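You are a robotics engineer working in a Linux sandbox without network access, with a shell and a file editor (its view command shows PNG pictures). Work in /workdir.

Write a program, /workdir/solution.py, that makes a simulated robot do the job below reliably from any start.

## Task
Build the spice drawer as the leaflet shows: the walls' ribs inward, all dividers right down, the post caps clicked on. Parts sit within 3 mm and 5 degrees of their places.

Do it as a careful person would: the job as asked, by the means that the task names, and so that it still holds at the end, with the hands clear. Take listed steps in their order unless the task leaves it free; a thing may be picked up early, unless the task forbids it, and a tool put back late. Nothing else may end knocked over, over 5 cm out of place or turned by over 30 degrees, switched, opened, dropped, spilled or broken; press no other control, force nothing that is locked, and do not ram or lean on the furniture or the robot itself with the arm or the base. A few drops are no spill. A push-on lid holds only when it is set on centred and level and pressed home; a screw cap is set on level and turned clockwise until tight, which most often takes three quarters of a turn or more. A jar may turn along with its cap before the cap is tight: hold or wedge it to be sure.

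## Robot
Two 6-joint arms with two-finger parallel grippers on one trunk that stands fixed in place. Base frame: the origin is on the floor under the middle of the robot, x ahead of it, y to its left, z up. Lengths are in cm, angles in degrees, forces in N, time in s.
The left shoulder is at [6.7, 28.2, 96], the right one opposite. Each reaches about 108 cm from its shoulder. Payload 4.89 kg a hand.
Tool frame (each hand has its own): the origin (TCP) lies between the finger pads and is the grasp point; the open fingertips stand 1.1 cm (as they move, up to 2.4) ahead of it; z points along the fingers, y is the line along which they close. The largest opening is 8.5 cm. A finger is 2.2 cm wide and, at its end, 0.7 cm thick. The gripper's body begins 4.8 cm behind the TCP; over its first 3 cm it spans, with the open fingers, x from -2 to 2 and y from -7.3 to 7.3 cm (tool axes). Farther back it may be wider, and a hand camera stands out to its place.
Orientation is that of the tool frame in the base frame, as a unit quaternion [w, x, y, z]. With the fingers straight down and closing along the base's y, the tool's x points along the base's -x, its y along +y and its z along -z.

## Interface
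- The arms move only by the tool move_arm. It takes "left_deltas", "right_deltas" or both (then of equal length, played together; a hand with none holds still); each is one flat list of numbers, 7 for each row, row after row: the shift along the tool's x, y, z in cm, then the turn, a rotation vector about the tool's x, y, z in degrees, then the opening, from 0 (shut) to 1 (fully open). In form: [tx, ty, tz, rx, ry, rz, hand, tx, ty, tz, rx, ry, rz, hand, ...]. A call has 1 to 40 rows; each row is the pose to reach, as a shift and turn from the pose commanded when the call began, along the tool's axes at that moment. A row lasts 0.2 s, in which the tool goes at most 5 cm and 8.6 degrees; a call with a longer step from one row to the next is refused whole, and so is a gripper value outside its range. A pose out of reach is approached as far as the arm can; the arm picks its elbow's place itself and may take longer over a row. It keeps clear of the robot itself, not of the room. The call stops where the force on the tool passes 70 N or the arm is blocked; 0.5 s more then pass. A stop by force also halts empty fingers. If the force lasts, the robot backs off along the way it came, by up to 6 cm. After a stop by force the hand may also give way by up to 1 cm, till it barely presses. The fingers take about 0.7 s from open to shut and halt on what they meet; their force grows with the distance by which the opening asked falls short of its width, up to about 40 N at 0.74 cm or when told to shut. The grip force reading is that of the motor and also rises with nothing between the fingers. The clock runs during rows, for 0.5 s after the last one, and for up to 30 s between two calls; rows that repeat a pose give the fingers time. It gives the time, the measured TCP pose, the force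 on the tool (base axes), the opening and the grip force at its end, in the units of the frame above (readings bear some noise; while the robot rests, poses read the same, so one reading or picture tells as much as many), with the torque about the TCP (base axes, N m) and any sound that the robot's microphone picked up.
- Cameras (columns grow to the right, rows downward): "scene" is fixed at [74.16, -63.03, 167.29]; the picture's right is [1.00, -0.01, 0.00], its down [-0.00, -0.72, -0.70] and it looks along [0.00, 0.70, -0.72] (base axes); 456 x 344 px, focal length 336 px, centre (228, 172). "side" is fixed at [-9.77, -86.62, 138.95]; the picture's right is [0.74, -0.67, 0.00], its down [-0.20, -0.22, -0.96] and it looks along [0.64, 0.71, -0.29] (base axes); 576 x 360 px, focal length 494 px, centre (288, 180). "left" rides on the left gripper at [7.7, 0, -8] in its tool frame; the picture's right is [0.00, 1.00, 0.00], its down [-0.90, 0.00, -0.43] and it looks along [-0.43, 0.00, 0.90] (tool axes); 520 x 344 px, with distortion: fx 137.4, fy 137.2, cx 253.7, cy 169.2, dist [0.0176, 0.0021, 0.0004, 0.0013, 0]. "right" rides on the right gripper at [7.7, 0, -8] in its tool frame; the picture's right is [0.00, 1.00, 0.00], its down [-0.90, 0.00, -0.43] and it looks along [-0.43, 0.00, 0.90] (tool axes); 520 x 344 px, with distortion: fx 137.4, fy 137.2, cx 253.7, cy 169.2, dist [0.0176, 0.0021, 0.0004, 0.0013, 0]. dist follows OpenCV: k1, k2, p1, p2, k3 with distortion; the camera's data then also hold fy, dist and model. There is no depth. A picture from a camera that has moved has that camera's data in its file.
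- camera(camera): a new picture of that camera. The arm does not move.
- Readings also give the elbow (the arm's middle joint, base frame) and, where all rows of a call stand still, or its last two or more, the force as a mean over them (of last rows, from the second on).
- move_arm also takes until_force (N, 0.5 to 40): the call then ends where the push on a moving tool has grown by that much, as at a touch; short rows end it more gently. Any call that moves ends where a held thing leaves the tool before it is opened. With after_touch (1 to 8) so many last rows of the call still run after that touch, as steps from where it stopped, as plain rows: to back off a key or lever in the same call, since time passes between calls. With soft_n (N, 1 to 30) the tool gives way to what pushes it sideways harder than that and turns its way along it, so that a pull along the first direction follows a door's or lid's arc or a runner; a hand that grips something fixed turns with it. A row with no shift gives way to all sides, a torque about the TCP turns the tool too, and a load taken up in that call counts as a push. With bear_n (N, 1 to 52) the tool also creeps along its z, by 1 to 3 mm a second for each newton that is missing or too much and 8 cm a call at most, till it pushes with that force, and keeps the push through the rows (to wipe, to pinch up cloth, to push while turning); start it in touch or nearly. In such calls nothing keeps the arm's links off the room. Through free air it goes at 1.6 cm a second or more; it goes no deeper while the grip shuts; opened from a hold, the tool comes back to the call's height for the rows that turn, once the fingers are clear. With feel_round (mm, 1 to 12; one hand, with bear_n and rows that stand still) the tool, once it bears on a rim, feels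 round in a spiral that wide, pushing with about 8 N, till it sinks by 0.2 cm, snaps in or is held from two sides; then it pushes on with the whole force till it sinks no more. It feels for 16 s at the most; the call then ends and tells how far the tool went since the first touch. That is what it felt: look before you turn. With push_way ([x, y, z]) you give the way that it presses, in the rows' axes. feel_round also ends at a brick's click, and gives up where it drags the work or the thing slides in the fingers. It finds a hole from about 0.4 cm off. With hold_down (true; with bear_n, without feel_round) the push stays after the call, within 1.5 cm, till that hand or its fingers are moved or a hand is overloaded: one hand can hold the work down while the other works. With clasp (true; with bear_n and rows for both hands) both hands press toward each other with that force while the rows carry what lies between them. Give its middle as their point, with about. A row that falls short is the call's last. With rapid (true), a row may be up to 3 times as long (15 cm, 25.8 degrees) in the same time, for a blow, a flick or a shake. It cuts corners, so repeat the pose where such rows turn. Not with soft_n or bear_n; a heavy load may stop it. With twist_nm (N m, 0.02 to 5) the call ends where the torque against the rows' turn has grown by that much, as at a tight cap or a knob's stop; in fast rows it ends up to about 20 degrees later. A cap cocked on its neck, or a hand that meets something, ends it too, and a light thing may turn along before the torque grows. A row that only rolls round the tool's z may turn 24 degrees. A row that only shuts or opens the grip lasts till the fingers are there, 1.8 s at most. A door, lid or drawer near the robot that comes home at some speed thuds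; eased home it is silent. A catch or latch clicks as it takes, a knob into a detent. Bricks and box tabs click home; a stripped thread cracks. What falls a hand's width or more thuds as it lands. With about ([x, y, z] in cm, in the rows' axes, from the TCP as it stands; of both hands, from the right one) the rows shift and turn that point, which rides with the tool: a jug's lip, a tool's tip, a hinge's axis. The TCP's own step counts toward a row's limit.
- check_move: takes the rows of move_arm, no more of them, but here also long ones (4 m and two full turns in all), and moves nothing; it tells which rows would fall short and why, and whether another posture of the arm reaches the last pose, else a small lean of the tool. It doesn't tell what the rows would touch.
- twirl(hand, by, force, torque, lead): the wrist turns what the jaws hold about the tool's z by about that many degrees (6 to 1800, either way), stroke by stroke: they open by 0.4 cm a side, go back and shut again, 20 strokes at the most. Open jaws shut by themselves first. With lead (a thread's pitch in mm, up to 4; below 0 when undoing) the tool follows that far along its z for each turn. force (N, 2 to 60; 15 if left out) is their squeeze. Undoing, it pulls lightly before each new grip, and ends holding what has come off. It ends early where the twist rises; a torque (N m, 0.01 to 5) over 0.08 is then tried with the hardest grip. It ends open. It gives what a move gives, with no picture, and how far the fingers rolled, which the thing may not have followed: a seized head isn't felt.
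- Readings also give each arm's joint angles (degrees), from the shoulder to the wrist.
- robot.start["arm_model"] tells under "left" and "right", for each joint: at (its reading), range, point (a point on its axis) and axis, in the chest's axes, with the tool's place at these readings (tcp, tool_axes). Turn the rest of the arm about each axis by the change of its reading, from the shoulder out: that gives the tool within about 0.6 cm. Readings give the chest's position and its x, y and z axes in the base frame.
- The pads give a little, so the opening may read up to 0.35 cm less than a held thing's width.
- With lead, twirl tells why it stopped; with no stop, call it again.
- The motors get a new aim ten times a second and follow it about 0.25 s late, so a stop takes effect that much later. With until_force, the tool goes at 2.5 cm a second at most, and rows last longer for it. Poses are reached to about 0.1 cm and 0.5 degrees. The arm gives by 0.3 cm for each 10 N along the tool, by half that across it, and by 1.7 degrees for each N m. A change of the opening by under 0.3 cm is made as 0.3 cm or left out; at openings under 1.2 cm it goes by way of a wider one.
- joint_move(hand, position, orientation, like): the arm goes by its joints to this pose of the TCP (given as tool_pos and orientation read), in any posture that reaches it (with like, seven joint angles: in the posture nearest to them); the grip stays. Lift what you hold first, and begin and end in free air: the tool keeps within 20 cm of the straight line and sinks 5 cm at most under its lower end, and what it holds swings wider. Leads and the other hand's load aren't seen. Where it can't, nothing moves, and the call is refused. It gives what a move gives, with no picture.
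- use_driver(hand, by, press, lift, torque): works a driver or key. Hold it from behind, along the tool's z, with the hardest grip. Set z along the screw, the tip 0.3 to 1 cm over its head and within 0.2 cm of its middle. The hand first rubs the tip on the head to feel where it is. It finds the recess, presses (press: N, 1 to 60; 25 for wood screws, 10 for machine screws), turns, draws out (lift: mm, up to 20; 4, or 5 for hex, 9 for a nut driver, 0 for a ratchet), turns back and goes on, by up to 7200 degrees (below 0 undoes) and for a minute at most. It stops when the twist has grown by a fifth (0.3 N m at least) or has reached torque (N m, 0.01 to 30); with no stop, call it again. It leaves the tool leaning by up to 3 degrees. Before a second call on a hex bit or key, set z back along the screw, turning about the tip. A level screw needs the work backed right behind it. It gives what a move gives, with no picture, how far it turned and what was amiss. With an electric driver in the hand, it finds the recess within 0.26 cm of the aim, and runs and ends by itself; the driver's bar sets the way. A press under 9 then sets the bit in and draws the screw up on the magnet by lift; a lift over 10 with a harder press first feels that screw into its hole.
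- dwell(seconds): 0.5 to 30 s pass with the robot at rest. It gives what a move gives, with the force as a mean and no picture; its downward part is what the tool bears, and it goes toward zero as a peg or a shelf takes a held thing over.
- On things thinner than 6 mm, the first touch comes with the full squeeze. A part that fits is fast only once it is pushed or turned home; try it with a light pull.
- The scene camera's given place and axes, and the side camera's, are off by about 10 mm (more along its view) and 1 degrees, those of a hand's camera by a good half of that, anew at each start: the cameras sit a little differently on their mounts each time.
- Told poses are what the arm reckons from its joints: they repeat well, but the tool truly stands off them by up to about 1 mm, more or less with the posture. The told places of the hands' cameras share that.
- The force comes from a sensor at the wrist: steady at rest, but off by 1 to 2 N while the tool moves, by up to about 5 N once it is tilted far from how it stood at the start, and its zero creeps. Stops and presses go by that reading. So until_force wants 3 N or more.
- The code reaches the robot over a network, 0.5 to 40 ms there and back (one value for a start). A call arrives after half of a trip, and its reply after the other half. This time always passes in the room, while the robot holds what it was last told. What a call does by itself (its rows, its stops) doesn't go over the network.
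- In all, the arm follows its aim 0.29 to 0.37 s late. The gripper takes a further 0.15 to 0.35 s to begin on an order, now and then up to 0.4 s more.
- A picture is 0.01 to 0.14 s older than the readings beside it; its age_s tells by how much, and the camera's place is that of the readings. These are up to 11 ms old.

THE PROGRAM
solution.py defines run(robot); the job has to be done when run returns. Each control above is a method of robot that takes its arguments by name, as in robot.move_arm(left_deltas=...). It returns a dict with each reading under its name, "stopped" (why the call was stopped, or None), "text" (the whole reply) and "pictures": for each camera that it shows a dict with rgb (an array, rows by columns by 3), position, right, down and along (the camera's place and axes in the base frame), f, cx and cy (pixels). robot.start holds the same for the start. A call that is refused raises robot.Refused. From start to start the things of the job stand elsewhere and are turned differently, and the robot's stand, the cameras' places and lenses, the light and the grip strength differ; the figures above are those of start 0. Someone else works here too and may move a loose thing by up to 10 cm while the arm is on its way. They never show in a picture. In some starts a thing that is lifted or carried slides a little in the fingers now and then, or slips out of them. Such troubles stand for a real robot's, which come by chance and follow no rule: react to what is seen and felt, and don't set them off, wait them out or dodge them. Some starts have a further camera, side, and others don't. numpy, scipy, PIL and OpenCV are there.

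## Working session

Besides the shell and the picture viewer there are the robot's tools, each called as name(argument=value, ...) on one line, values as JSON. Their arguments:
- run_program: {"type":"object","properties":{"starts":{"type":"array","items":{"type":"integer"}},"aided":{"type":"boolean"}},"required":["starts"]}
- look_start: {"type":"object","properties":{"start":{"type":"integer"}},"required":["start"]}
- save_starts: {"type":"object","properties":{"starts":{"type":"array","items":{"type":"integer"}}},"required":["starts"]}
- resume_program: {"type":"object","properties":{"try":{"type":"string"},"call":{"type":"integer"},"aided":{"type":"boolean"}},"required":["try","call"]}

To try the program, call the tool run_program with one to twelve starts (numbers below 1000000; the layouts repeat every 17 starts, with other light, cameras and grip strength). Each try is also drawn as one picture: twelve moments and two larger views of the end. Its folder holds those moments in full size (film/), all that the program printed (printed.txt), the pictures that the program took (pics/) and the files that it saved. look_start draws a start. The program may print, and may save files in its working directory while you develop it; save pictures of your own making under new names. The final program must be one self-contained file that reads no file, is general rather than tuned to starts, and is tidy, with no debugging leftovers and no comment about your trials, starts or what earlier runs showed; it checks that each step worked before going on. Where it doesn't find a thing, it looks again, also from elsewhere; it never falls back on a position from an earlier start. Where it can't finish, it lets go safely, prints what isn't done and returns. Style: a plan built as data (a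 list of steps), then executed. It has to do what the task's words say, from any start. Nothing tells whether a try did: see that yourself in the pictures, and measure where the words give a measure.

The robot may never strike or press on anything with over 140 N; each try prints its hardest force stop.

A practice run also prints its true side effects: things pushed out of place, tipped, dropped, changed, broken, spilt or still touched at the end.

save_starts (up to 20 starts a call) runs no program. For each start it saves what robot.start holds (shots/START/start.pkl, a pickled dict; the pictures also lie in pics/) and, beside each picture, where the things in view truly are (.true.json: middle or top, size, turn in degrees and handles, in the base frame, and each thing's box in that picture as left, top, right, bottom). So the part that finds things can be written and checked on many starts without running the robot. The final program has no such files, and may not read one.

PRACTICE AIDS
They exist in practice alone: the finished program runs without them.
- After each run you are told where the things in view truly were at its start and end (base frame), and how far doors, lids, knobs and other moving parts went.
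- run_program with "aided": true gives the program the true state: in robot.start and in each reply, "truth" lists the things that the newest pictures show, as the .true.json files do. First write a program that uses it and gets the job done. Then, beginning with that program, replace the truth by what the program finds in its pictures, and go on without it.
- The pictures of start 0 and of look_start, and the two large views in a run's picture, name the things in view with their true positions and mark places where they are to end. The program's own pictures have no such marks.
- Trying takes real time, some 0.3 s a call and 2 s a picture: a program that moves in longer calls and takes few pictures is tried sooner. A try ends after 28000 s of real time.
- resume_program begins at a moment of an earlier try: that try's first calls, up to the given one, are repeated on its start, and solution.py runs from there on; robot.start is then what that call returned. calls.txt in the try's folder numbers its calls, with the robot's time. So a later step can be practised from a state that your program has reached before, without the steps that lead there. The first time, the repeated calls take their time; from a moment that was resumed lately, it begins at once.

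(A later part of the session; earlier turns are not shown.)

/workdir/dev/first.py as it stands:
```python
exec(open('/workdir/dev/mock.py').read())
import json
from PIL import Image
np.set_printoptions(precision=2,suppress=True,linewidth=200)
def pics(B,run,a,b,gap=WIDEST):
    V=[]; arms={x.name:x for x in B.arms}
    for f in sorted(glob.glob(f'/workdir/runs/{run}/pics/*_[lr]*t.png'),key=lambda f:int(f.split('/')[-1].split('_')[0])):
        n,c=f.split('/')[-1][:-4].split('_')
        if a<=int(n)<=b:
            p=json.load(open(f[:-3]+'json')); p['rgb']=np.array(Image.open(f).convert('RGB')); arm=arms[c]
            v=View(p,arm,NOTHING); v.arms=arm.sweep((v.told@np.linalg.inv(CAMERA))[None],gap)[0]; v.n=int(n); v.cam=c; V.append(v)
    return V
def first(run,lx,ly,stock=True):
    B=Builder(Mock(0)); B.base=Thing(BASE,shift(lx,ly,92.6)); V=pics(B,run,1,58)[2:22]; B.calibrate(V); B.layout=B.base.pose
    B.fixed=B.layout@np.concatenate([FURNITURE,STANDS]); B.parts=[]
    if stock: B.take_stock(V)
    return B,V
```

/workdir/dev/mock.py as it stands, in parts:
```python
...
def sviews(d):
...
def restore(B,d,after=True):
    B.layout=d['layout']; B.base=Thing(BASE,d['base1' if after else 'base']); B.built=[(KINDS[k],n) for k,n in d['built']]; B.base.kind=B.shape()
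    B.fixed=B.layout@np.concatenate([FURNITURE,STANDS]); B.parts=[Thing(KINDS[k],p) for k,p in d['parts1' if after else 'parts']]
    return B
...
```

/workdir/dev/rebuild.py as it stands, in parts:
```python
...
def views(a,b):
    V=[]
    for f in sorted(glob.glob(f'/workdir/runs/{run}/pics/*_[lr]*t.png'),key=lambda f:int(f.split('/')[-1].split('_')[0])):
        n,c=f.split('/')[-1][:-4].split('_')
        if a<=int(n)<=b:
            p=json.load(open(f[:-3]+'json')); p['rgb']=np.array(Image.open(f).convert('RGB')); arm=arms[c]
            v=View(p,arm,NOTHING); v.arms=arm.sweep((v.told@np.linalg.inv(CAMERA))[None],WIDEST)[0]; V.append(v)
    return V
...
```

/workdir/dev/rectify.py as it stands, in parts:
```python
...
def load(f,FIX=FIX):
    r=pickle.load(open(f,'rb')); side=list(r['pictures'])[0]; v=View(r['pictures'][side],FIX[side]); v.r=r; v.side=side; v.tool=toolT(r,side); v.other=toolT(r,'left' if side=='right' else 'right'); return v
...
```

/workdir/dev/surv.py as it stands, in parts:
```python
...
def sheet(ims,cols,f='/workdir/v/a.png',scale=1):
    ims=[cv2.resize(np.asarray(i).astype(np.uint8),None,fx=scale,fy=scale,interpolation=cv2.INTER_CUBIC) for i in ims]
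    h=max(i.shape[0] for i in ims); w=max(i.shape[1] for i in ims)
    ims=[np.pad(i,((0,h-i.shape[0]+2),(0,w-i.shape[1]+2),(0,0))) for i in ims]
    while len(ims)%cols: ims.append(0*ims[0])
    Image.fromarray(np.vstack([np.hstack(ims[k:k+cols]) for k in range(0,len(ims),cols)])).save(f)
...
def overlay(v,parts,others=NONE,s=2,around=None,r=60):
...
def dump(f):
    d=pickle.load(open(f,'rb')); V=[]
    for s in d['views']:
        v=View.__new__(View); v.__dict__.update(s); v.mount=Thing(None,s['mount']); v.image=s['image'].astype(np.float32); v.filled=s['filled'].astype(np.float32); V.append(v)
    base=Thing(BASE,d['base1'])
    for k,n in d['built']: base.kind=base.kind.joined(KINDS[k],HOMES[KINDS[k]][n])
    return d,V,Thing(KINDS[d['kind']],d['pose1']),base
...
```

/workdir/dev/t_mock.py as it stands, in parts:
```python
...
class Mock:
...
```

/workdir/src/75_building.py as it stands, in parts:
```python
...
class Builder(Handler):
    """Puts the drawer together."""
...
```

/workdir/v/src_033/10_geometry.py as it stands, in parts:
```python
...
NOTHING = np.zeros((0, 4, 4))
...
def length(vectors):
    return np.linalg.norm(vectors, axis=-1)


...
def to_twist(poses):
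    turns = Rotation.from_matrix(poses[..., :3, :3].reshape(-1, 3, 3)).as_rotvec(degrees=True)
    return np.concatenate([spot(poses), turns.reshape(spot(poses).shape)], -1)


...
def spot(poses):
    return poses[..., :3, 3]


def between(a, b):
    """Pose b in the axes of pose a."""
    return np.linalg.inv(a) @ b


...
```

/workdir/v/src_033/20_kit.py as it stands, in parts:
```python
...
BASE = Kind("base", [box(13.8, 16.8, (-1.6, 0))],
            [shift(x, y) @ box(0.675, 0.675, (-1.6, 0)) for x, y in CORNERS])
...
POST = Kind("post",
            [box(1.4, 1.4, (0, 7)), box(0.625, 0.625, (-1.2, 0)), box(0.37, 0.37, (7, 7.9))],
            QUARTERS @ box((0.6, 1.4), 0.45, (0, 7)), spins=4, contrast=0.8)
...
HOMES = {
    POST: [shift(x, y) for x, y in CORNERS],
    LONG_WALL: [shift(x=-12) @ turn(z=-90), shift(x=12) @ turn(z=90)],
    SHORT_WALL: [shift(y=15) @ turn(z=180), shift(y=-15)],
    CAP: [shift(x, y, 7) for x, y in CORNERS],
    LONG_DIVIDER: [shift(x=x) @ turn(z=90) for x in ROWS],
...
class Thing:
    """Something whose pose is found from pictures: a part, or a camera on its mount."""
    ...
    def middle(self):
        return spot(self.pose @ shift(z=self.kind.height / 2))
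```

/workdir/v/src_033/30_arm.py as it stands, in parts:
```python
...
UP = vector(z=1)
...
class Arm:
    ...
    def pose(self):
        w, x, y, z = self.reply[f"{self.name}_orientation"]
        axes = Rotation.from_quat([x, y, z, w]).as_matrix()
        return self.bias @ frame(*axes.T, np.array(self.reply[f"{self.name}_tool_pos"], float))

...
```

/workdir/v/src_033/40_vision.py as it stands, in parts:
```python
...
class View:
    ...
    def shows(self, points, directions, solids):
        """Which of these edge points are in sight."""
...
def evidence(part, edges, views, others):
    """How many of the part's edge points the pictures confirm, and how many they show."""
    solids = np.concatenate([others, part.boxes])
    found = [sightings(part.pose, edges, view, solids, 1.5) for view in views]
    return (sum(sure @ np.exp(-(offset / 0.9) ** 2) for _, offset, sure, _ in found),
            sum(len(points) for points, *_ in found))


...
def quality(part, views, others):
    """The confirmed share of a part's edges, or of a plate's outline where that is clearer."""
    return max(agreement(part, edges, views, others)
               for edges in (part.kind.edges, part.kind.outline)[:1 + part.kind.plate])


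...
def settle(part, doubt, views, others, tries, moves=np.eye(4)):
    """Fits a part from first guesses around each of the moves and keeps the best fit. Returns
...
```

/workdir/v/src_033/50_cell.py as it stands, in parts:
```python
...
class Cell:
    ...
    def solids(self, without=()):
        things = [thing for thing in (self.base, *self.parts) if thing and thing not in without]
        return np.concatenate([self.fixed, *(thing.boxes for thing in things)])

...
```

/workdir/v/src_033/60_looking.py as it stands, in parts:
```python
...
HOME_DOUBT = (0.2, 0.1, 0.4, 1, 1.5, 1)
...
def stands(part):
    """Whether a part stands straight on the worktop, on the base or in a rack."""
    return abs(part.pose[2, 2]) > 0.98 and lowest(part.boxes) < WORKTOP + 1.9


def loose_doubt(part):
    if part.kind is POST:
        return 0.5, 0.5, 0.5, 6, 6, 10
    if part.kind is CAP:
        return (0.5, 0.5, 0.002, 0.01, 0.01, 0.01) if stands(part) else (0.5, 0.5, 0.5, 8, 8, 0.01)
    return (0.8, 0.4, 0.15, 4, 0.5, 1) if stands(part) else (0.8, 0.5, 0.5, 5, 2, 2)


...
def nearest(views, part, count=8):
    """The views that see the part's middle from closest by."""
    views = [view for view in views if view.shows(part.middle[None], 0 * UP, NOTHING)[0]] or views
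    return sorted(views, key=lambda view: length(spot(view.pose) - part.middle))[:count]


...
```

```bash
cd /workdir; export OMP_NUM_THREADS=1 OPENBLAS_NUM_THREADS=1; cat > /tmp/t_188c.py <<'E'
exec(open('/workdir/dev/first.py').read())
import cv2
B,V0=first('044_start188',82.3,-7)
p=[p for p in B.parts if p.kind is POST and p.middle[1]<-40][0]
V={v.n:v for v in pics(B,'044_start188',250,290,gap=3.8)}
others=B.solids([p])
ims=[]
def show(name,views,pose,others,doubt):
    for f in POST.flips:
        q=Thing(POST,pose@f); settle(q,doubt,views,others,2)
        e=np.array(evidence(q,POST.edges,views,others)); print(name,q.middle,q.pose[:3,2],e,e@(1,-.25))
        for v in views[:3]: ims.append(cv2.resize(overlay(v,[q],others,s=3,around=q.middle,r=int(137*6/length(spot(v.pose)-q.middle))),(400,400)))
        while len(ims)%3: ims.append(0*ims[0])
show('close',[V[255],V[257],V[259]],p.pose,others,loose_doubt(p))
show('close2',[V[255],V[257]],p.pose,others,loose_doubt(p))
ims=ims[:6]
show('survey',nearest(V0,p),p.pose,others,loose_doubt(p)); ims=ims[:6]
show('confirm',[V[278],V[279],V[282]],B.layout@HOMES[POST][3],np.concatenate([B.fixed,B.base.boxes]),HOME_DOUBT)
sheet(ims,3)
E
python /tmp/t_188c.py
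```

```text
close [ 67.88 -45.37  92.42] [ 0. -1. -0.] [ 95.24 338.  ] 10.738631510203675
close [ 67.88 -45.38  92.41] [-0.  1.  0.] [ 90.98 330.  ] 8.482420560230807
close2 [ 67.87 -45.35  92.43] [-0.01 -1.    0.02] [ 78.22 258.  ] 13.71711461127336
close2 [ 67.87 -45.4   92.42] [-0.  1.  0.] [ 74.77 243.  ] 14.015601013902412
survey [ 67.94 -45.36  92.36] [ 0. -1. -0.] [278.29 727.  ] 96.54475591212906
survey [ 67.94 -45.33  92.37] [-0.    1.    0.01] [266.68 759.  ] 76.93152332720183
confirm [ 70.29 -21.97  96.17] [-0.  0.  1.] [138.72 326.  ] 57.222967245747725
confirm [ 70.29 -21.97  96.18] [ 0. -0. -1.] [145.29 315.  ] 66.53895196112563
```

View /workdir/v/a.png

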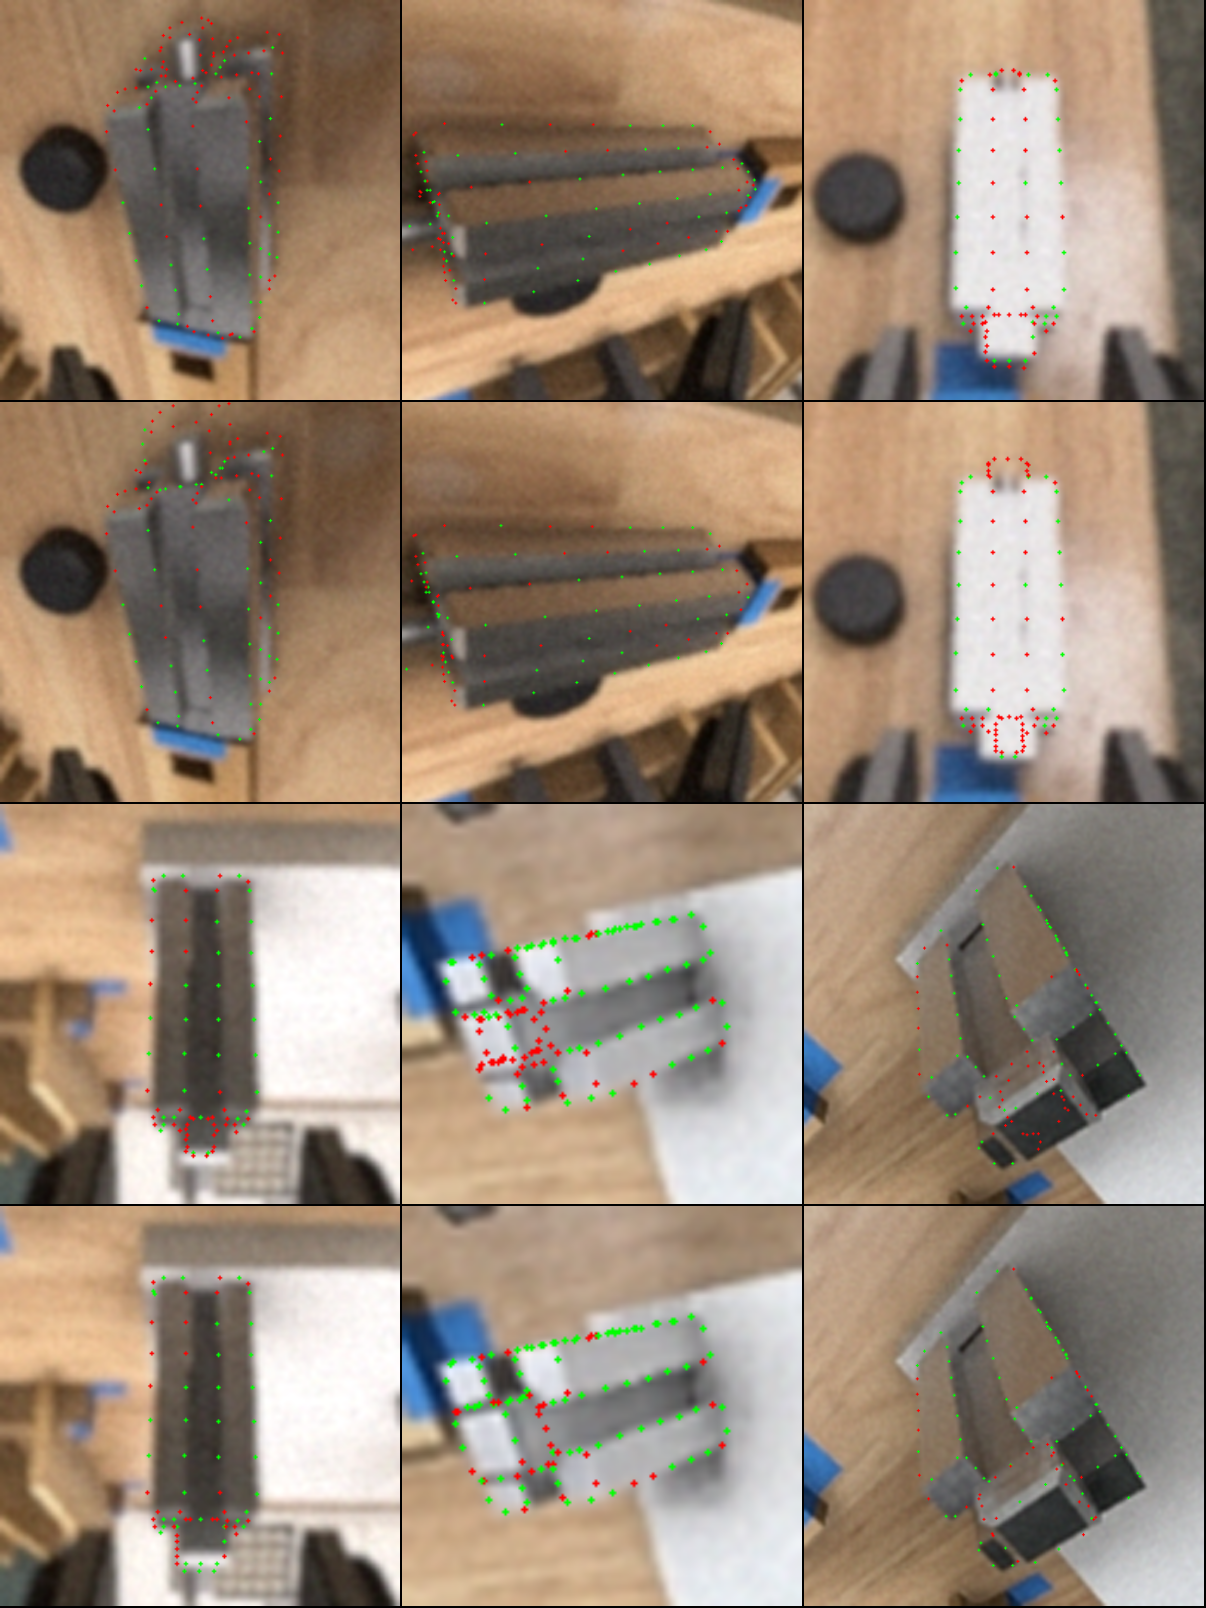

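```bash
cd /workdir; export OMP_NUM_THREADS=1 OPENBLAS_NUM_THREADS=1; for r in runs/*; do s=$(ls $r/s00[3-6]?.pkl 2>/dev/null | head -1); [ -n "$s" ] && [ -d $r/pics ] && echo -n "$s $(ls $r/pics | wc -l); "; done; echo; ls runs/*/m*.pkl | wc -l; cat dev/both.sh; df -h /workdir | tail -1; ls -d runs/0[34]* | tr '\n' ' '
```

```text
runs/020_start122/s0050.pkl 88; runs/023_start127/s0046.pkl 560; runs/023_start128/s0046.pkl 572; runs/023_start129/s0046.pkl 448; runs/023_start130/s0046.pkl 460; runs/024_start131/s0044.pkl 552; runs/024_start132/s0046.pkl 676; runs/024_start133/s0046.pkl 582; runs/024_start134/s0046.pkl 900; runs/024_start135/s0046.pkl 694; runs/024_start136/s0046.pkl 840; runs/026_start137/s0046.pkl 606; runs/026_start138/s0046.pkl 400; runs/026_start139/s0046.pkl 882; runs/026_start140/s0046.pkl 564; runs/026_start141/s0046.pkl 640; runs/026_start142/s0046.pkl 616; runs/027_start143/s0046.pkl 734; runs/027_start144/s0046.pkl 590; runs/027_start145/s0046.pkl 632; runs/027_start146/s0046.pkl 296; runs/027_start147/s0046.pkl 348; runs/027_start148/s0046.pkl 468; runs/029_start149/s0046.pkl 532; runs/029_start150/s0046.pkl 598; runs/037_start149/s0046.pkl 628; runs/037_start2020/s0046.pkl 558; runs/037_start2045/s0046.pkl 534; runs/037_start2078/s0046.pkl 602; runs/037_start2107/s0046.pkl 472; runs/037_start2116/s0046.pkl 510; runs/041_start175/s0046.pkl 684; runs/041_start176/s0046.pkl 830; runs/041_start177/s0046.pkl 792; runs/041_start178/s0046.pkl 724; runs/041_start179/s0046.pkl 744; runs/041_start180/s0046.pkl 660; runs/041_start181/s0046.pkl 486; runs/041_start182/s0044.pkl 744; runs/041_start183/s0046.pkl 696; runs/041_start184/s0046.pkl 716; runs/042_start176/s0068.pkl 180; 
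2685
#!/bin/bash
export OMP_NUM_THREADS=1 OPENBLAS_NUM_THREADS=1; cd /workdir; s=$1; shift; python $s 0 "$@" > /tmp/o0 2>&1 & python $s 1 "$@" > /tmp/o1 2>&1; wait; cat /tmp/o0 /tmp/o1 | sort
/dev/vda        252G   20G   62G  24% /
runs/037_start149 runs/037_start2020 runs/037_start2045 runs/037_start2078 runs/037_start2107 runs/037_start2116 runs/038_start151 runs/038_start152 runs/038_start153 runs/038_start154 runs/038_start155 runs/038_start156 runs/038_start157 runs/038_start158 runs/038_start159 runs/038_start160 runs/038_start161 runs/038_start162 runs/039_start163 runs/039_start164 runs/039_start165 runs/039_start166 runs/039_start167 runs/039_start168 runs/039_start169 runs/039_start170 runs/039_start171 runs/039_start172 runs/039_start173 runs/039_start174 runs/040_start164 runs/041_start175 runs/041_start176 runs/041_start177 runs/041_start178 runs/041_start179 runs/041_start180 runs/041_start181 runs/041_start182 runs/041_start183 runs/041_start184 runs/042_start176 runs/043_start180 runs/044_start185 runs/044_start186 runs/044_start187 runs/044_start188 runs/044_start189 runs/044_start190 runs/044_start191 runs/044_start192 runs/044_start193 runs/044_start194 runs/044_start195 runs/044_start196 
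```

```bash
cd /workdir; cat > /tmp/t_peg.py <<'E'
exec(open('/workdir/dev/first.py').read())
FOOT=POST.edges[POST.edges[:,2]<-0.01]; HEAD=POST.edges[POST.edges[:,2]>7.01]
def nums(pose,v,others):
    return [x for E in (FOOT,HEAD) for f in POST.flips for x in evidence(Thing(POST,pose@f),E,[v],others)]
out=[]
jobs=sorted(glob.glob('/workdir/runs/0[234]*/s004[46].pkl'))
jobs=[j for j in jobs if j[14:17] in('023','024','026','027','029','037','041')]
for job in jobs[int(sys.argv[1])::2]:
    run=job.split('/')[-2]; d=pickle.load(open(job,'rb')); V0=sviews(d); B=restore(Builder(Mock(0)),d)
    for a,v in zip(B.arms,(V0[0],V0[-1])):
        a.mount.pose=v.mount.pose
    # the arms' bias, from the first and last survey pictures
    raw=pics(B,run,1,60)
    for a,v in zip(B.arms,(V0[0],V0[-1])):
        r=min([r for r in raw if r.cam==a.name],key=lambda r:length(to_twist(between(r.told,v.told)))); a.bias=v.told@np.linalg.inv(r.told)
    V=pics(B,run,57,330,gap=3.8)
    for p in [p for p in B.parts if p.kind is POST and not stands(p)]:
        others=B.solids([p])
        out.append(('survey',run,0,np.array([nums(p.pose,v,others) for v in nearest(V0,p)])))
        for u,v in zip(V,V[1:]):
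            if u.cam==v.cam and v.n-u.n<6 and all(length(spot(w.pose)-p.middle)<38 and w.shows(p.middle[None],0*UP,NOTHING)[0] for w in (u,v)):
                q=Thing(POST,p.pose); m=settle(q,loose_doubt(q),[u,v],others,2)
                if m>0.33 and length(q.middle-p.middle)<0.4 and min(quality(q,[w],others) for w in (u,v))>0.22:
                    out.append(('pair',run,u.n,np.array([nums(q.pose,w,others) for w in (u,v)]),max(length(spot(w.pose)-p.middle) for w in (u,v))))
    for f in sorted(glob.glob(f'/workdir/runs/{run}/m0[0-3]*.pkl')):
        m=pickle.load(open(f,'rb'))
        if m['kind']=='post':
            W=sviews(m); others=np.concatenate([m['others'],m['base1']@BASE.solids])
            out.append(('confirm' if m['doubt']==HOME_DOUBT else 'hover',run,f[-8:-4],np.array([nums(m['pose1'],w,others) for w in W])))
pickle.dump(out,open(f'/tmp/peg{sys.argv[1]}.pkl','wb')); print(len(out))
E
time dev/both.sh /tmp/t_peg.py | tail
```

```text
297
310
real	1m17.589s
user	2m17.552s
sys	0m7.070s
```

```bash
cd /workdir; cat > /tmp/t_peg2.py <<'E'
import pickle,numpy as np
np.set_printoptions(precision=1,suppress=True,linewidth=200)
D=pickle.load(open('/tmp/peg0.pkl','rb'))+pickle.load(open('/tmp/peg1.pkl','rb'))
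for tag in ('survey','pair','hover','confirm'):
    A=np.array([d[3].sum(0) for d in D if d[0]==tag]); print(tag,len(A),'shares',(A.sum(0)[::2]/A.sum(0)[1::2]*100))
    for name,w in [('old',(1,-.25,-1,.25,1,-.25,-1,.25)),*[(f'foot{t}',(1,-t,-1,t,0,0,0,0)) for t in (.1,.15,.2,.25)],*[(f'both{t},{u}',(1,-t,-1,t,1,-u,-1,u)) for t,u in ((.15,.1),(.15,.15),(.2,.1),(.2,.15))]]:
        s=np.sort(A@w); print('  ',name.ljust(14),s[:8],np.percentile(s,[10,25,50]))
E
python3 /tmp/t_peg2.py
```

```text
survey 37 shares [38.  10.8 23.4 17.7]
   old            [10.6 11.3 11.6 12.1 18.5 19.  19.6 19.8] [16.  20.6 29.7]
   foot0.1        [-9.2 -6.7 -5.9 -5.7 -2.9  0.8 11.5 15.3] [-4.  17.5 31.9]
   foot0.15       [-2.1 -0.7  0.4  1.3  3.1  7.3 12.6 13.7] [ 2.4 15.1 28.3]
   foot0.2        [ 5.1  5.3  6.5  8.6  9.1 10.  12.1 12.6] [ 8.9 15.9 25.5]
   foot0.25       [ 7.3  9.7 10.2 11.3 12.2 12.6 14.9 15.1] [11.8 18.1 23. ]
   both0.15,0.1   [13.9 15.  15.1 15.2 15.8 16.6 17.1 19.3] [15.6 21.7 25.6]
   both0.15,0.15  [ 8.5  9.1  9.1 10.  17.2 18.5 19.3 19.3] [14.4 22.2 29. ]
   both0.2,0.1    [13.4 13.4 14.2 16.3 18.  18.  20.  20.3] [17.3 20.5 26.3]
   both0.2,0.15   [14.9 16.1 16.1 16.2 16.3 16.7 16.9 19.2] [16.3 20.9 26. ]
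pair 247 shares [38.7 10.2 22.9 16.3]
   old            [-1.  -0.   0.   0.4  0.6  0.6  0.7  0.7] [3.  5.1 7.9]
   foot0.1        [-5.4 -5.  -3.6 -3.4 -3.2 -2.9 -2.8 -2.3] [-0.   4.6  8.2]
   foot0.15       [-3.7 -2.9 -2.6 -1.7 -1.5 -1.3 -0.8 -0.7] [1.1 4.3 7.4]
   foot0.2        [-1.9 -1.6 -1.6 -1.1 -0.7 -0.2  0.   0. ] [1.9 4.5 6.7]
   foot0.25       [-3.5 -2.5 -1.7 -1.1 -0.6 -0.2  0.   0.1] [2.5 4.2 6.3]
   both0.15,0.1   [-1.  -0.7  0.   0.1  0.2  0.6  1.2  1.3] [3.1 5.  7.3]
   both0.15,0.15  [-1.7 -0.1  0.   0.4  0.4  0.6  0.7  0.9] [3.  5.2 8.1]
   both0.2,0.1    [-2.8 -1.4 -1.2  0.   0.   0.2  0.4  0.7] [2.3 4.7 6.9]
   both0.2,0.15   [-1.3 -0.3  0.   0.1  0.3  0.7  1.2  1.4] [3.3 4.8 7.1]
hover 173 shares [33.1 15.2 31.6 13.5]
   old            [-10.9 -10.   -3.3  -1.6   0.1   0.5   0.8   1. ] [3.  5.6 8.1]
   foot0.1        [-15.8 -11.2  -3.6  -3.1  -2.9  -2.8  -2.4  -2. ] [-0.8  0.5  2.5]
   foot0.15       [-13.5  -9.4  -2.4  -1.8  -1.8  -1.2  -1.1  -0.8] [0.1 1.7 3.3]
   foot0.2        [-11.2  -7.6  -1.5  -1.3  -1.1  -0.7  -0.4  -0.4] [0.9 2.5 3.9]
   foot0.25       [-8.9 -5.8 -1.9 -1.8 -0.1  0.1  0.1  0.3] [1.2 3.  5. ]
   both0.15,0.1   [-9.2 -7.7 -3.6 -1.   0.5  1.1  1.7  2.7] [ 4.6  7.5 10. ]
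   both0.15,0.15  [-10.3 -10.   -4.7  -2.7  -0.5   0.5   1.3   1.7] [3.4 6.4 9. ]
   both0.2,0.1    [-8.4 -5.4 -1.8  1.3  1.4  1.9  1.9  3.2] [ 5.5  8.2 11. ]
   both0.2,0.15   [-9.2 -8.  -2.9 -0.4  0.9  1.   1.5  2.4] [4.3 7.4 9.8]
confirm 150 shares [ nan 15.7 25.4  nan]
   old            [-12.2 -11.9  -5.2  -4.4  -1.3  -0.9  -0.9  -0.1] [0.9 2.9 5.7]
   foot0.1        [-15.5 -13.5 -12.9 -12.6 -10.4  -9.9  -9.7  -9.4] [-7.3 -5.2 -2.9]
   foot0.15       [-12.3 -10.7  -9.8  -9.8  -7.2  -6.7  -6.7  -6.7] [-4.5 -2.2  0. ]
   foot0.2        [-9.1 -7.9 -7.1 -6.8 -4.  -3.9 -3.8 -3.8] [-1.5  0.9  3. ]
   foot0.25       [-5.9 -5.1 -4.3 -3.7 -2.2 -1.2 -1.1 -0.8] [1.6 4.  5.8]
   both0.15,0.1   [-10.9 -10.4  -3.5  -2.2   0.5   0.8   0.9   0.9] [2.4 4.2 7.5]
   both0.15,0.15  [-13.2 -13.   -6.3  -5.   -2.2  -1.8  -1.5  -1.3] [0.  1.9 4.8]
   both0.2,0.1    [-8.1 -7.2 -0.2  0.8  3.5  3.6  3.7  3.7] [ 5.3  7.2 10.5]
   both0.2,0.15   [-10.4  -9.8  -3.   -1.9   1.    1.2   1.4   1.4] [2.8 4.7 7.9]/tmp/t_peg2.py:5: RuntimeWarning: invalid value encountered in divide
  A=np.array([d[3].sum(0) for d in D if d[0]==tag]); print(tag,len(A),'shares',(A.sum(0)[::2]/A.sum(0)[1::2]*100))
```

```bash
cd /workdir; cat > /tmp/t_peg3.py <<'E'
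import pickle,numpy as np
np.set_printoptions(precision=1,suppress=True,linewidth=200)
D=pickle.load(open('/tmp/peg0.pkl','rb'))+pickle.load(open('/tmp/peg1.pkl','rb'))
w=np.array((1,-.2,-1,.2,1,-.12,-1,.12))
for tag in ('pair','hover','confirm'):
    for d in sorted([d for d in D if d[0]==tag],key=lambda d:d[3].sum(0)@w)[:8]: print(tag,d[1],d[2],round(d[3].sum(0)@w,1),d[3]@w,d[3].sum(0),d[4:])
E
python3 /tmp/t_peg3.py
```

```text
pair 027_start145 259 -2.2 [-1.  -1.2] [ 5.8 37.   0.   0.   0.   0.   4.3 31. ] (np.float64(32.32865284472092),)
pair 026_start137 251 -0.7 [-0.1 -0.7] [ 7.6 30.   0.   0.   0.   0.   6.6 35. ] (np.float64(29.53572610453652),)
pair 037_start2020 182 -0.7 [-2.3  1.6] [ 5.1 37.   0.6  9.   0.6  5.   3.4 32. ] (np.float64(12.615330687799714),)
pair 037_start2020 302 0.0 [0. 0.] [0. 0. 0. 0. 0. 0. 0. 0.] (np.float64(27.130102433007774),)
pair 041_start178 95 0.3 [ 0.6 -0.4] [ 0.   0.   5.6 27.   2.8 20.   0.   0. ] (np.float64(23.85198026696211),)
pair 041_start184 214 0.6 [-1.7  2.3] [11.2 42.   1.1  9.   0.7  5.   7.1 34. ] (np.float64(17.714161034023217),)
pair 029_start149 59 0.8 [-3.   3.8] [12.6 42.   0.9 10.   0.5  4.   8.5 34. ] (np.float64(26.834425950776648),)
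pair 024_start133 102 0.8 [ 0.9 -0.1] [ 0.6  5.   0.8 11.   1.5  8.   1.2  4. ] (np.float64(37.391588316982215),)
hover 027_start148 0236 -8.7 [-10.6   1.8   0.2] [ 3.9 20.   7.5 36.   6.  34.  12.4 18. ] ()
hover 029_start149 0212 -6.4 [-0.3 -4.1 -2.1] [ 2.6 18.  22.9 64.  11.  52.   0.   0. ] ()
hover 029_start150 0293 -2.2 [-0.1 -1.5 -0.7] [ 3.3 13.  18.1 49.   9.6 36.   1.6 14. ] ()
hover 029_start150 0220 0.6 [ 0.4 -0.4  0.6] [ 0.   0.   7.4 45.   3.1 34.   0.   0. ] ()
hover 023_start129 0112 1.2 [-0.4  1.5  0.2] [ 3.7 22.   4.1 29.   1.6 22.   0.  11. ] ()
hover 024_start131 0239 1.5 [0.5 0.5 0.6] [ 5.2 13.   9.5 42.   5.6 35.   3.3 16. ] ()
hover 037_start2078 0205 1.7 [0.2 0.5 1. ] [ 4.9 24.   2.6 27.   1.4 23.   1.6 15. ] ()
hover 041_start180 0137 2.9 [2.2 0.3 0.4] [ 2.8 16.   4.8 25.   5.3 20.   0.5  5. ] ()
confirm 027_start148 0246 -9.0 [-2.6 -4.5 -1.9] [ 0.   0.  19.1 56.   4.4 46.   0.   0. ] ()
confirm 029_start149 0223 -8.2 [-2.5 -2.6 -3.2] [ 0.   0.  21.9 64.   7.2 53.   0.   0. ] ()
confirm 037_start2045 0117 -1.3 [ 0.3 -0.2 -1.4] [ 0.   0.  13.8 66.   5.9 55.   0.   0. ] ()
confirm 041_start183 0232 -0.3 [-0.3  1.6 -1.6] [ 0.   0.  19.  61.  13.1 55.   0.   0. ] ()
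confirm 023_start129 0123 2.6 [ 0.6 -0.7  2.6] [ 0.   0.  11.8 64.   8.2 55.   0.   0. ] ()
confirm 037_start2107 0118 2.7 [-1.7  2.5  1.9] [ 0.   0.   9.9 54.   6.8 42.   0.   0. ] ()
confirm 023_start130 0174 2.7 [-0.1  1.6  1.2] [ 0.   0.  14.9 55.  12.5 49.   0.   0. ] ()
confirm 024_start135 0118 2.8 [-1.5  2.1  2.2] [ 0.   0.  14.6 54.  11.6 42.   0.   0. ] ()
```

```bash
cd /workdir; for r in 027_start148 029_start149 029_start150; do echo == $r; cat runs/$r/printed.txt | cut -c1-200 | tail -4; grep -n '!!' runs/$r/log.txt | head -8 | cut -c1-160; done; grep -n "c2[0-4][0-9]\]" runs/027_start148/log.txt | cut -c1-220 | head -60
```

```text
== 027_start148
Stopped, as no hand can take a post from where it lies. Not done: set in the four posts; slide in the near long wall; draw the frame within reach; slide in the far long wall; slide in the short walls;
c591 END real 1493 pics 230
68:[ 256.0 c130]    !! Lost a post slipped out of the left hand
80:[ 361.0 c177]   !! Lost a post is not where it was
118:[ 552.8 c258]   !! Lost a post slipped out of the left hand
155:[ 743.6 c335]    !! Lost a post slipped out of the left hand
217:[1015.8 c449]  !! Lost no hand can take a post from where it lies
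235:[1127.8 c497]  !! Lost no hand can take a post from where it lies
253:[1238.1 c543]  !! Lost no hand can take a post from where it lies
271:[1347.8 c589]  !! Lost no hand can take a post from where it lies
== 029_start149
Stopped, as a post is missing. Not done: set in the four posts; slide in the near long wall; draw the frame within reach; slide in the far long wall; slide in the short walls; push the frame part of t
c592 END real 2070 pics 262
17:[ 211.9 c98]   !! Lost the left hand missed its grip
76:[ 493.3 c223]  !! Lost a post is missing
85:[ 568.2 c268]  !! Lost a post is missing
94:[ 659.3 c308]  !! Lost a post is missing
103:[ 752.4 c350]  !! Lost a post is missing
112:[ 846.2 c392]  !! Lost a post is missing
121:[ 940.3 c432]  !! Lost a post is missing
130:[1026.9 c470]  !! Lost a post is missing
== 029_start150
c971 END real 2717 pics 295
48:[ 205.4 c101]    !! Lost a post slipped out of the right hand
83:[ 429.6 c219]  review <19>
84:[ 429.6 c219]   built post 2 [ 0.6   0.09 -0.06]
85:[ 429.6 c219]  take_stock <19>
86:[ 429.6 c219]   stock [] [('post', [-8.6, -33.9, -0.2, 62.6, 74.1, -61.5]), ('post', [-12.2, 18.3, -0.2, -94.4, -48.1, -94.5]), ('post', [-10.4, -25.6, -0.2, 121.8, -11.8, 121.7]), ('cap', [-10.1, -46.5, -1.6, 0.0, 0.
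87:[ 429.6 c219] install post [0,1,2,3]
88:[ 429.6 c219]  scheme post@[70.14 31.2  92.43] [-12. -15.   0.]
89:[ 429.6 c219]   -> left set 0 x0.4 z1.3 t75 rest None
90:[ 429.6 c219]  inspect left post@[70.14 31.2  92.43]
91:[ 465.3 c223]   locate [-0.02 -0.    0.    0.   -0.    0.01] q 0.66 [ 57.02 115.  ]
92:[ 465.3 c223]   inspected [ -8.   24.   -0.2  94.5  47.8 -95.2] up [-1.    0.    0.01]
93:[ 465.3 c223]  scheme post@[74.29 36.9  92.4 ] [-12. -15.   0.]
94:[ 465.3 c223]   -> left set 0 x-0.4 z3.1 t-75 rest None
95:[ 465.3 c223]  take left post@[74.29 36.9  92.4 ] G 268 [v,v]
96:[ 471.1 c226]   locate [ 0.   -0.    0.   -0.02 -0.01 -0.02] q 0.60 [31.42 92.  ]
97:[ 476.8 c229]   gap 2.81 33.3 F [-0.2, 0.4, -0.1]
98:[ 480.3 c230]  insert left [-12. -15.   0.]
99:[ 480.3 c230]   hover left [-12. -15.   0.]
100:[ 495.7 c236]    measure 3 part [ 0.04 -0.04  0.16  0.05  0.69 -0.32] base [-0.04  0.03 -0.01] q 0.69 0.69 rel [-11.91 -15.07   2.75]
101:[ 500.8 c238]   feel 8 left 0.38 F [-0.2, 6.3, -2.4] T [-0.32, -0.54, -0.84] miss [ 0.02 -0.01  0.38]
102:[ 500.8 c238]   lower 2.0 pitch [-0.4] -> None
103:[ 503.3 c240]  press 8 sank 0.02
104:[ 503.3 c240]  let_go left
105:[ 511.1 c246]  measure 3 part [ 0.05  0.03  0.01 -0.09 -0.11 -0.01] base [ 0.03 -0.01 -0.05] q 0.68 0.72 rel [-11.97 -14.97  -0.01]
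106:[ 511.1 c246]  astray [ 0.04 -0.  ]
107:[ 511.1 c246]  scheme post@[ 71.89 -12.71  92.38] [12. 15.  0.]
108:[ 511.1 c246]   -> left set 0 x0.3 z4.1 t-105 rest [-5.5 -0.   1.4]
109:[ 511.1 c246]  inspect left post@[ 71.89 -12.71  92.38]
```

```bash
cd /workdir; cat > /tmp/t_flip.py <<'E'
exec(open('/workdir/dev/first.py').read())
out=[]
jobs=[j for j in sorted(glob.glob('/workdir/runs/0[234]*/m*.pkl')) if j[14:17] in('026','027','029','037','041')]
for f in jobs[int(sys.argv[1])::2]:
    m=pickle.load(open(f,'rb')); k=KINDS[m['kind']]
    if k.plate:
        W=sviews(m); sh=BASE
        B=np.concatenate([m['others'],m['base1']@BASE.solids,*(m['base1']@HOMES[KINDS[a]][n]@KINDS[a].solids for a,n in m['built'])])
        e=np.array([evidence(Thing(k,m['pose1']@fl),k.edges,W,B) for fl in k.flips])
        out.append((k.name,'confirm' if m['doubt']==HOME_DOUBT else 'hover',f[14:-4],e))
pickle.dump(out,open(f'/tmp/fl{sys.argv[1]}.pkl','wb')); print(len(out))
E
time dev/both.sh /tmp/t_flip.py | tail; cat > /tmp/t_flip2.py <<'E'
import pickle,numpy as np
np.set_printoptions(precision=1,suppress=True,linewidth=200)
D=pickle.load(open('/tmp/fl0.pkl','rb'))+pickle.load(open('/tmp/fl1.pkl','rb'))
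for k in sorted({d[0] for d in D}):
  for tag in ('hover','confirm'):
    S=[d for d in D if d[:2]==(k,tag)]
    for t in (.1,.17,.25):
        m=np.array([(d[3][0]@(1,-t))-(d[3][1:]@(1,-t)).max() for d in S]); o=np.argsort(m)
        print(k,tag,len(S),t,m[o[:5]],np.percentile(m,[10,50]),[S[i][2] for i in o[:2]])
E
python3 /tmp/t_flip2.py
```

```text
250
258
cross divider hover 80 0.1 [ 7.8  9.8 11.6 12.  12.8] [15.6 24.6] ['029_start150/m0827', '037_start2116/m0752']
cross divider hover 80 0.17 [ 9.9 11.4 13.1 14.1 14.2] [16.9 25.8] ['029_start150/m0827', '037_start2116/m0752']
cross divider hover 80 0.25 [12.3 13.2 13.4 14.8 15.5] [18.4 27.4] ['029_start150/m0827', '037_start2116/m0752']
cross divider confirm 77 0.1 [-5.8 -2.4 -2.  -1.9 -1.4] [0.3 5.3] ['041_start176/m0967', '041_start175/m0978']
cross divider confirm 77 0.17 [-2.6  0.4  1.   1.7  1.8] [3.1 7.5] ['041_start176/m0967', '041_start175/m0978']
cross divider confirm 77 0.25 [1.  3.6 4.6 4.9 5.3] [ 6.1 10.2] ['041_start176/m0967', '041_start175/m0978']
long divider hover 68 0.1 [ 6.9 15.8 16.4 16.9 17.1] [17.5 32.6] ['037_start2078/m0687', '037_start2107/m0564']
long divider hover 68 0.17 [ 4.4 12.8 14.6 15.7 15.8] [16.1 30.6] ['037_start2078/m0687', '037_start2020/m0590']
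long divider hover 68 0.25 [ 1.5  8.6 13.  13.1 13.6] [14.8 28.4] ['037_start2078/m0687', '037_start2020/m0590']
long divider confirm 63 0.1 [10.8 22.5 24.1 24.9 26.4] [27.1 45.2] ['041_start176/m0751', '037_start2107/m0516']
long divider confirm 63 0.17 [ 6.8 19.3 20.  21.5 22.5] [24.1 41.2] ['041_start176/m0751', '037_start2107/m0516']
long divider confirm 63 0.25 [ 2.2 15.4 15.6 17.5 18. ] [20.  36.8] ['041_start176/m0751', '026_start141/m0679']
long wall hover 70 0.1 [ 3.8  8.8  9.1 19.  30.2] [48.7 92.3] ['026_start142/m0322', '026_start137/m0570']
long wall hover 70 0.17 [ 8.1 13.1 14.5 21.1 22.7] [50.  87.9] ['026_start142/m0322', '026_start137/m0570']
long wall hover 70 0.25 [-4.  12.9 18.  20.7 23.5] [35.6 83.3] ['026_start137/m0510', '026_start142/m0322']
long wall confirm 51 0.1 [-7.7 35.3 37.1 43.7 51.8] [54.  84.9] ['026_start137/m0537', '026_start138/m0411']
long wall confirm 51 0.17 [ 8.1 33.7 37.7 37.9 39.5] [46.6 84.7] ['026_start137/m0537', '037_start2020/m0243']
long wall confirm 51 0.25 [ 8.5 19.  19.7 26.2 40. ] [40.8 80. ] ['037_start2020/m0243', '041_start175/m0234']
short wall hover 51 0.1 [-15.2  -3.4  -3.   -0.9   0. ] [ 2.5 65.1] ['027_start144/m0424', '037_start2020/m0364']
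short wall hover 51 0.17 [-15.4  -0.4   1.3   3.5   3.6] [ 5.2 62. ] ['041_start175/m0422', '037_start2020/m0364']
short wall hover 51 0.25 [-42.6   2.9   6.2   6.6   7.5] [ 8.2 57.8] ['041_start175/m0422', '037_start2020/m0364']
short wall confirm 48 0.1 [ 3.6 25.8 26.7 40.9 41.8] [45.7 68.1] ['037_start2116/m0419', '041_start175/m0437']
short wall confirm 48 0.17 [ 4.9 10.2 30.7 42.6 44.8] [46.6 69. ] ['041_start175/m0437', '037_start2116/m0419']
short wall confirm 48 0.25 [-19.   17.8  25.6  32.6  34.6] [35.1 69.9] ['041_start175/m0437', '037_start2116/m0419']
real	0m6.286s
user	0m10.115s
sys	0m0.845s
```

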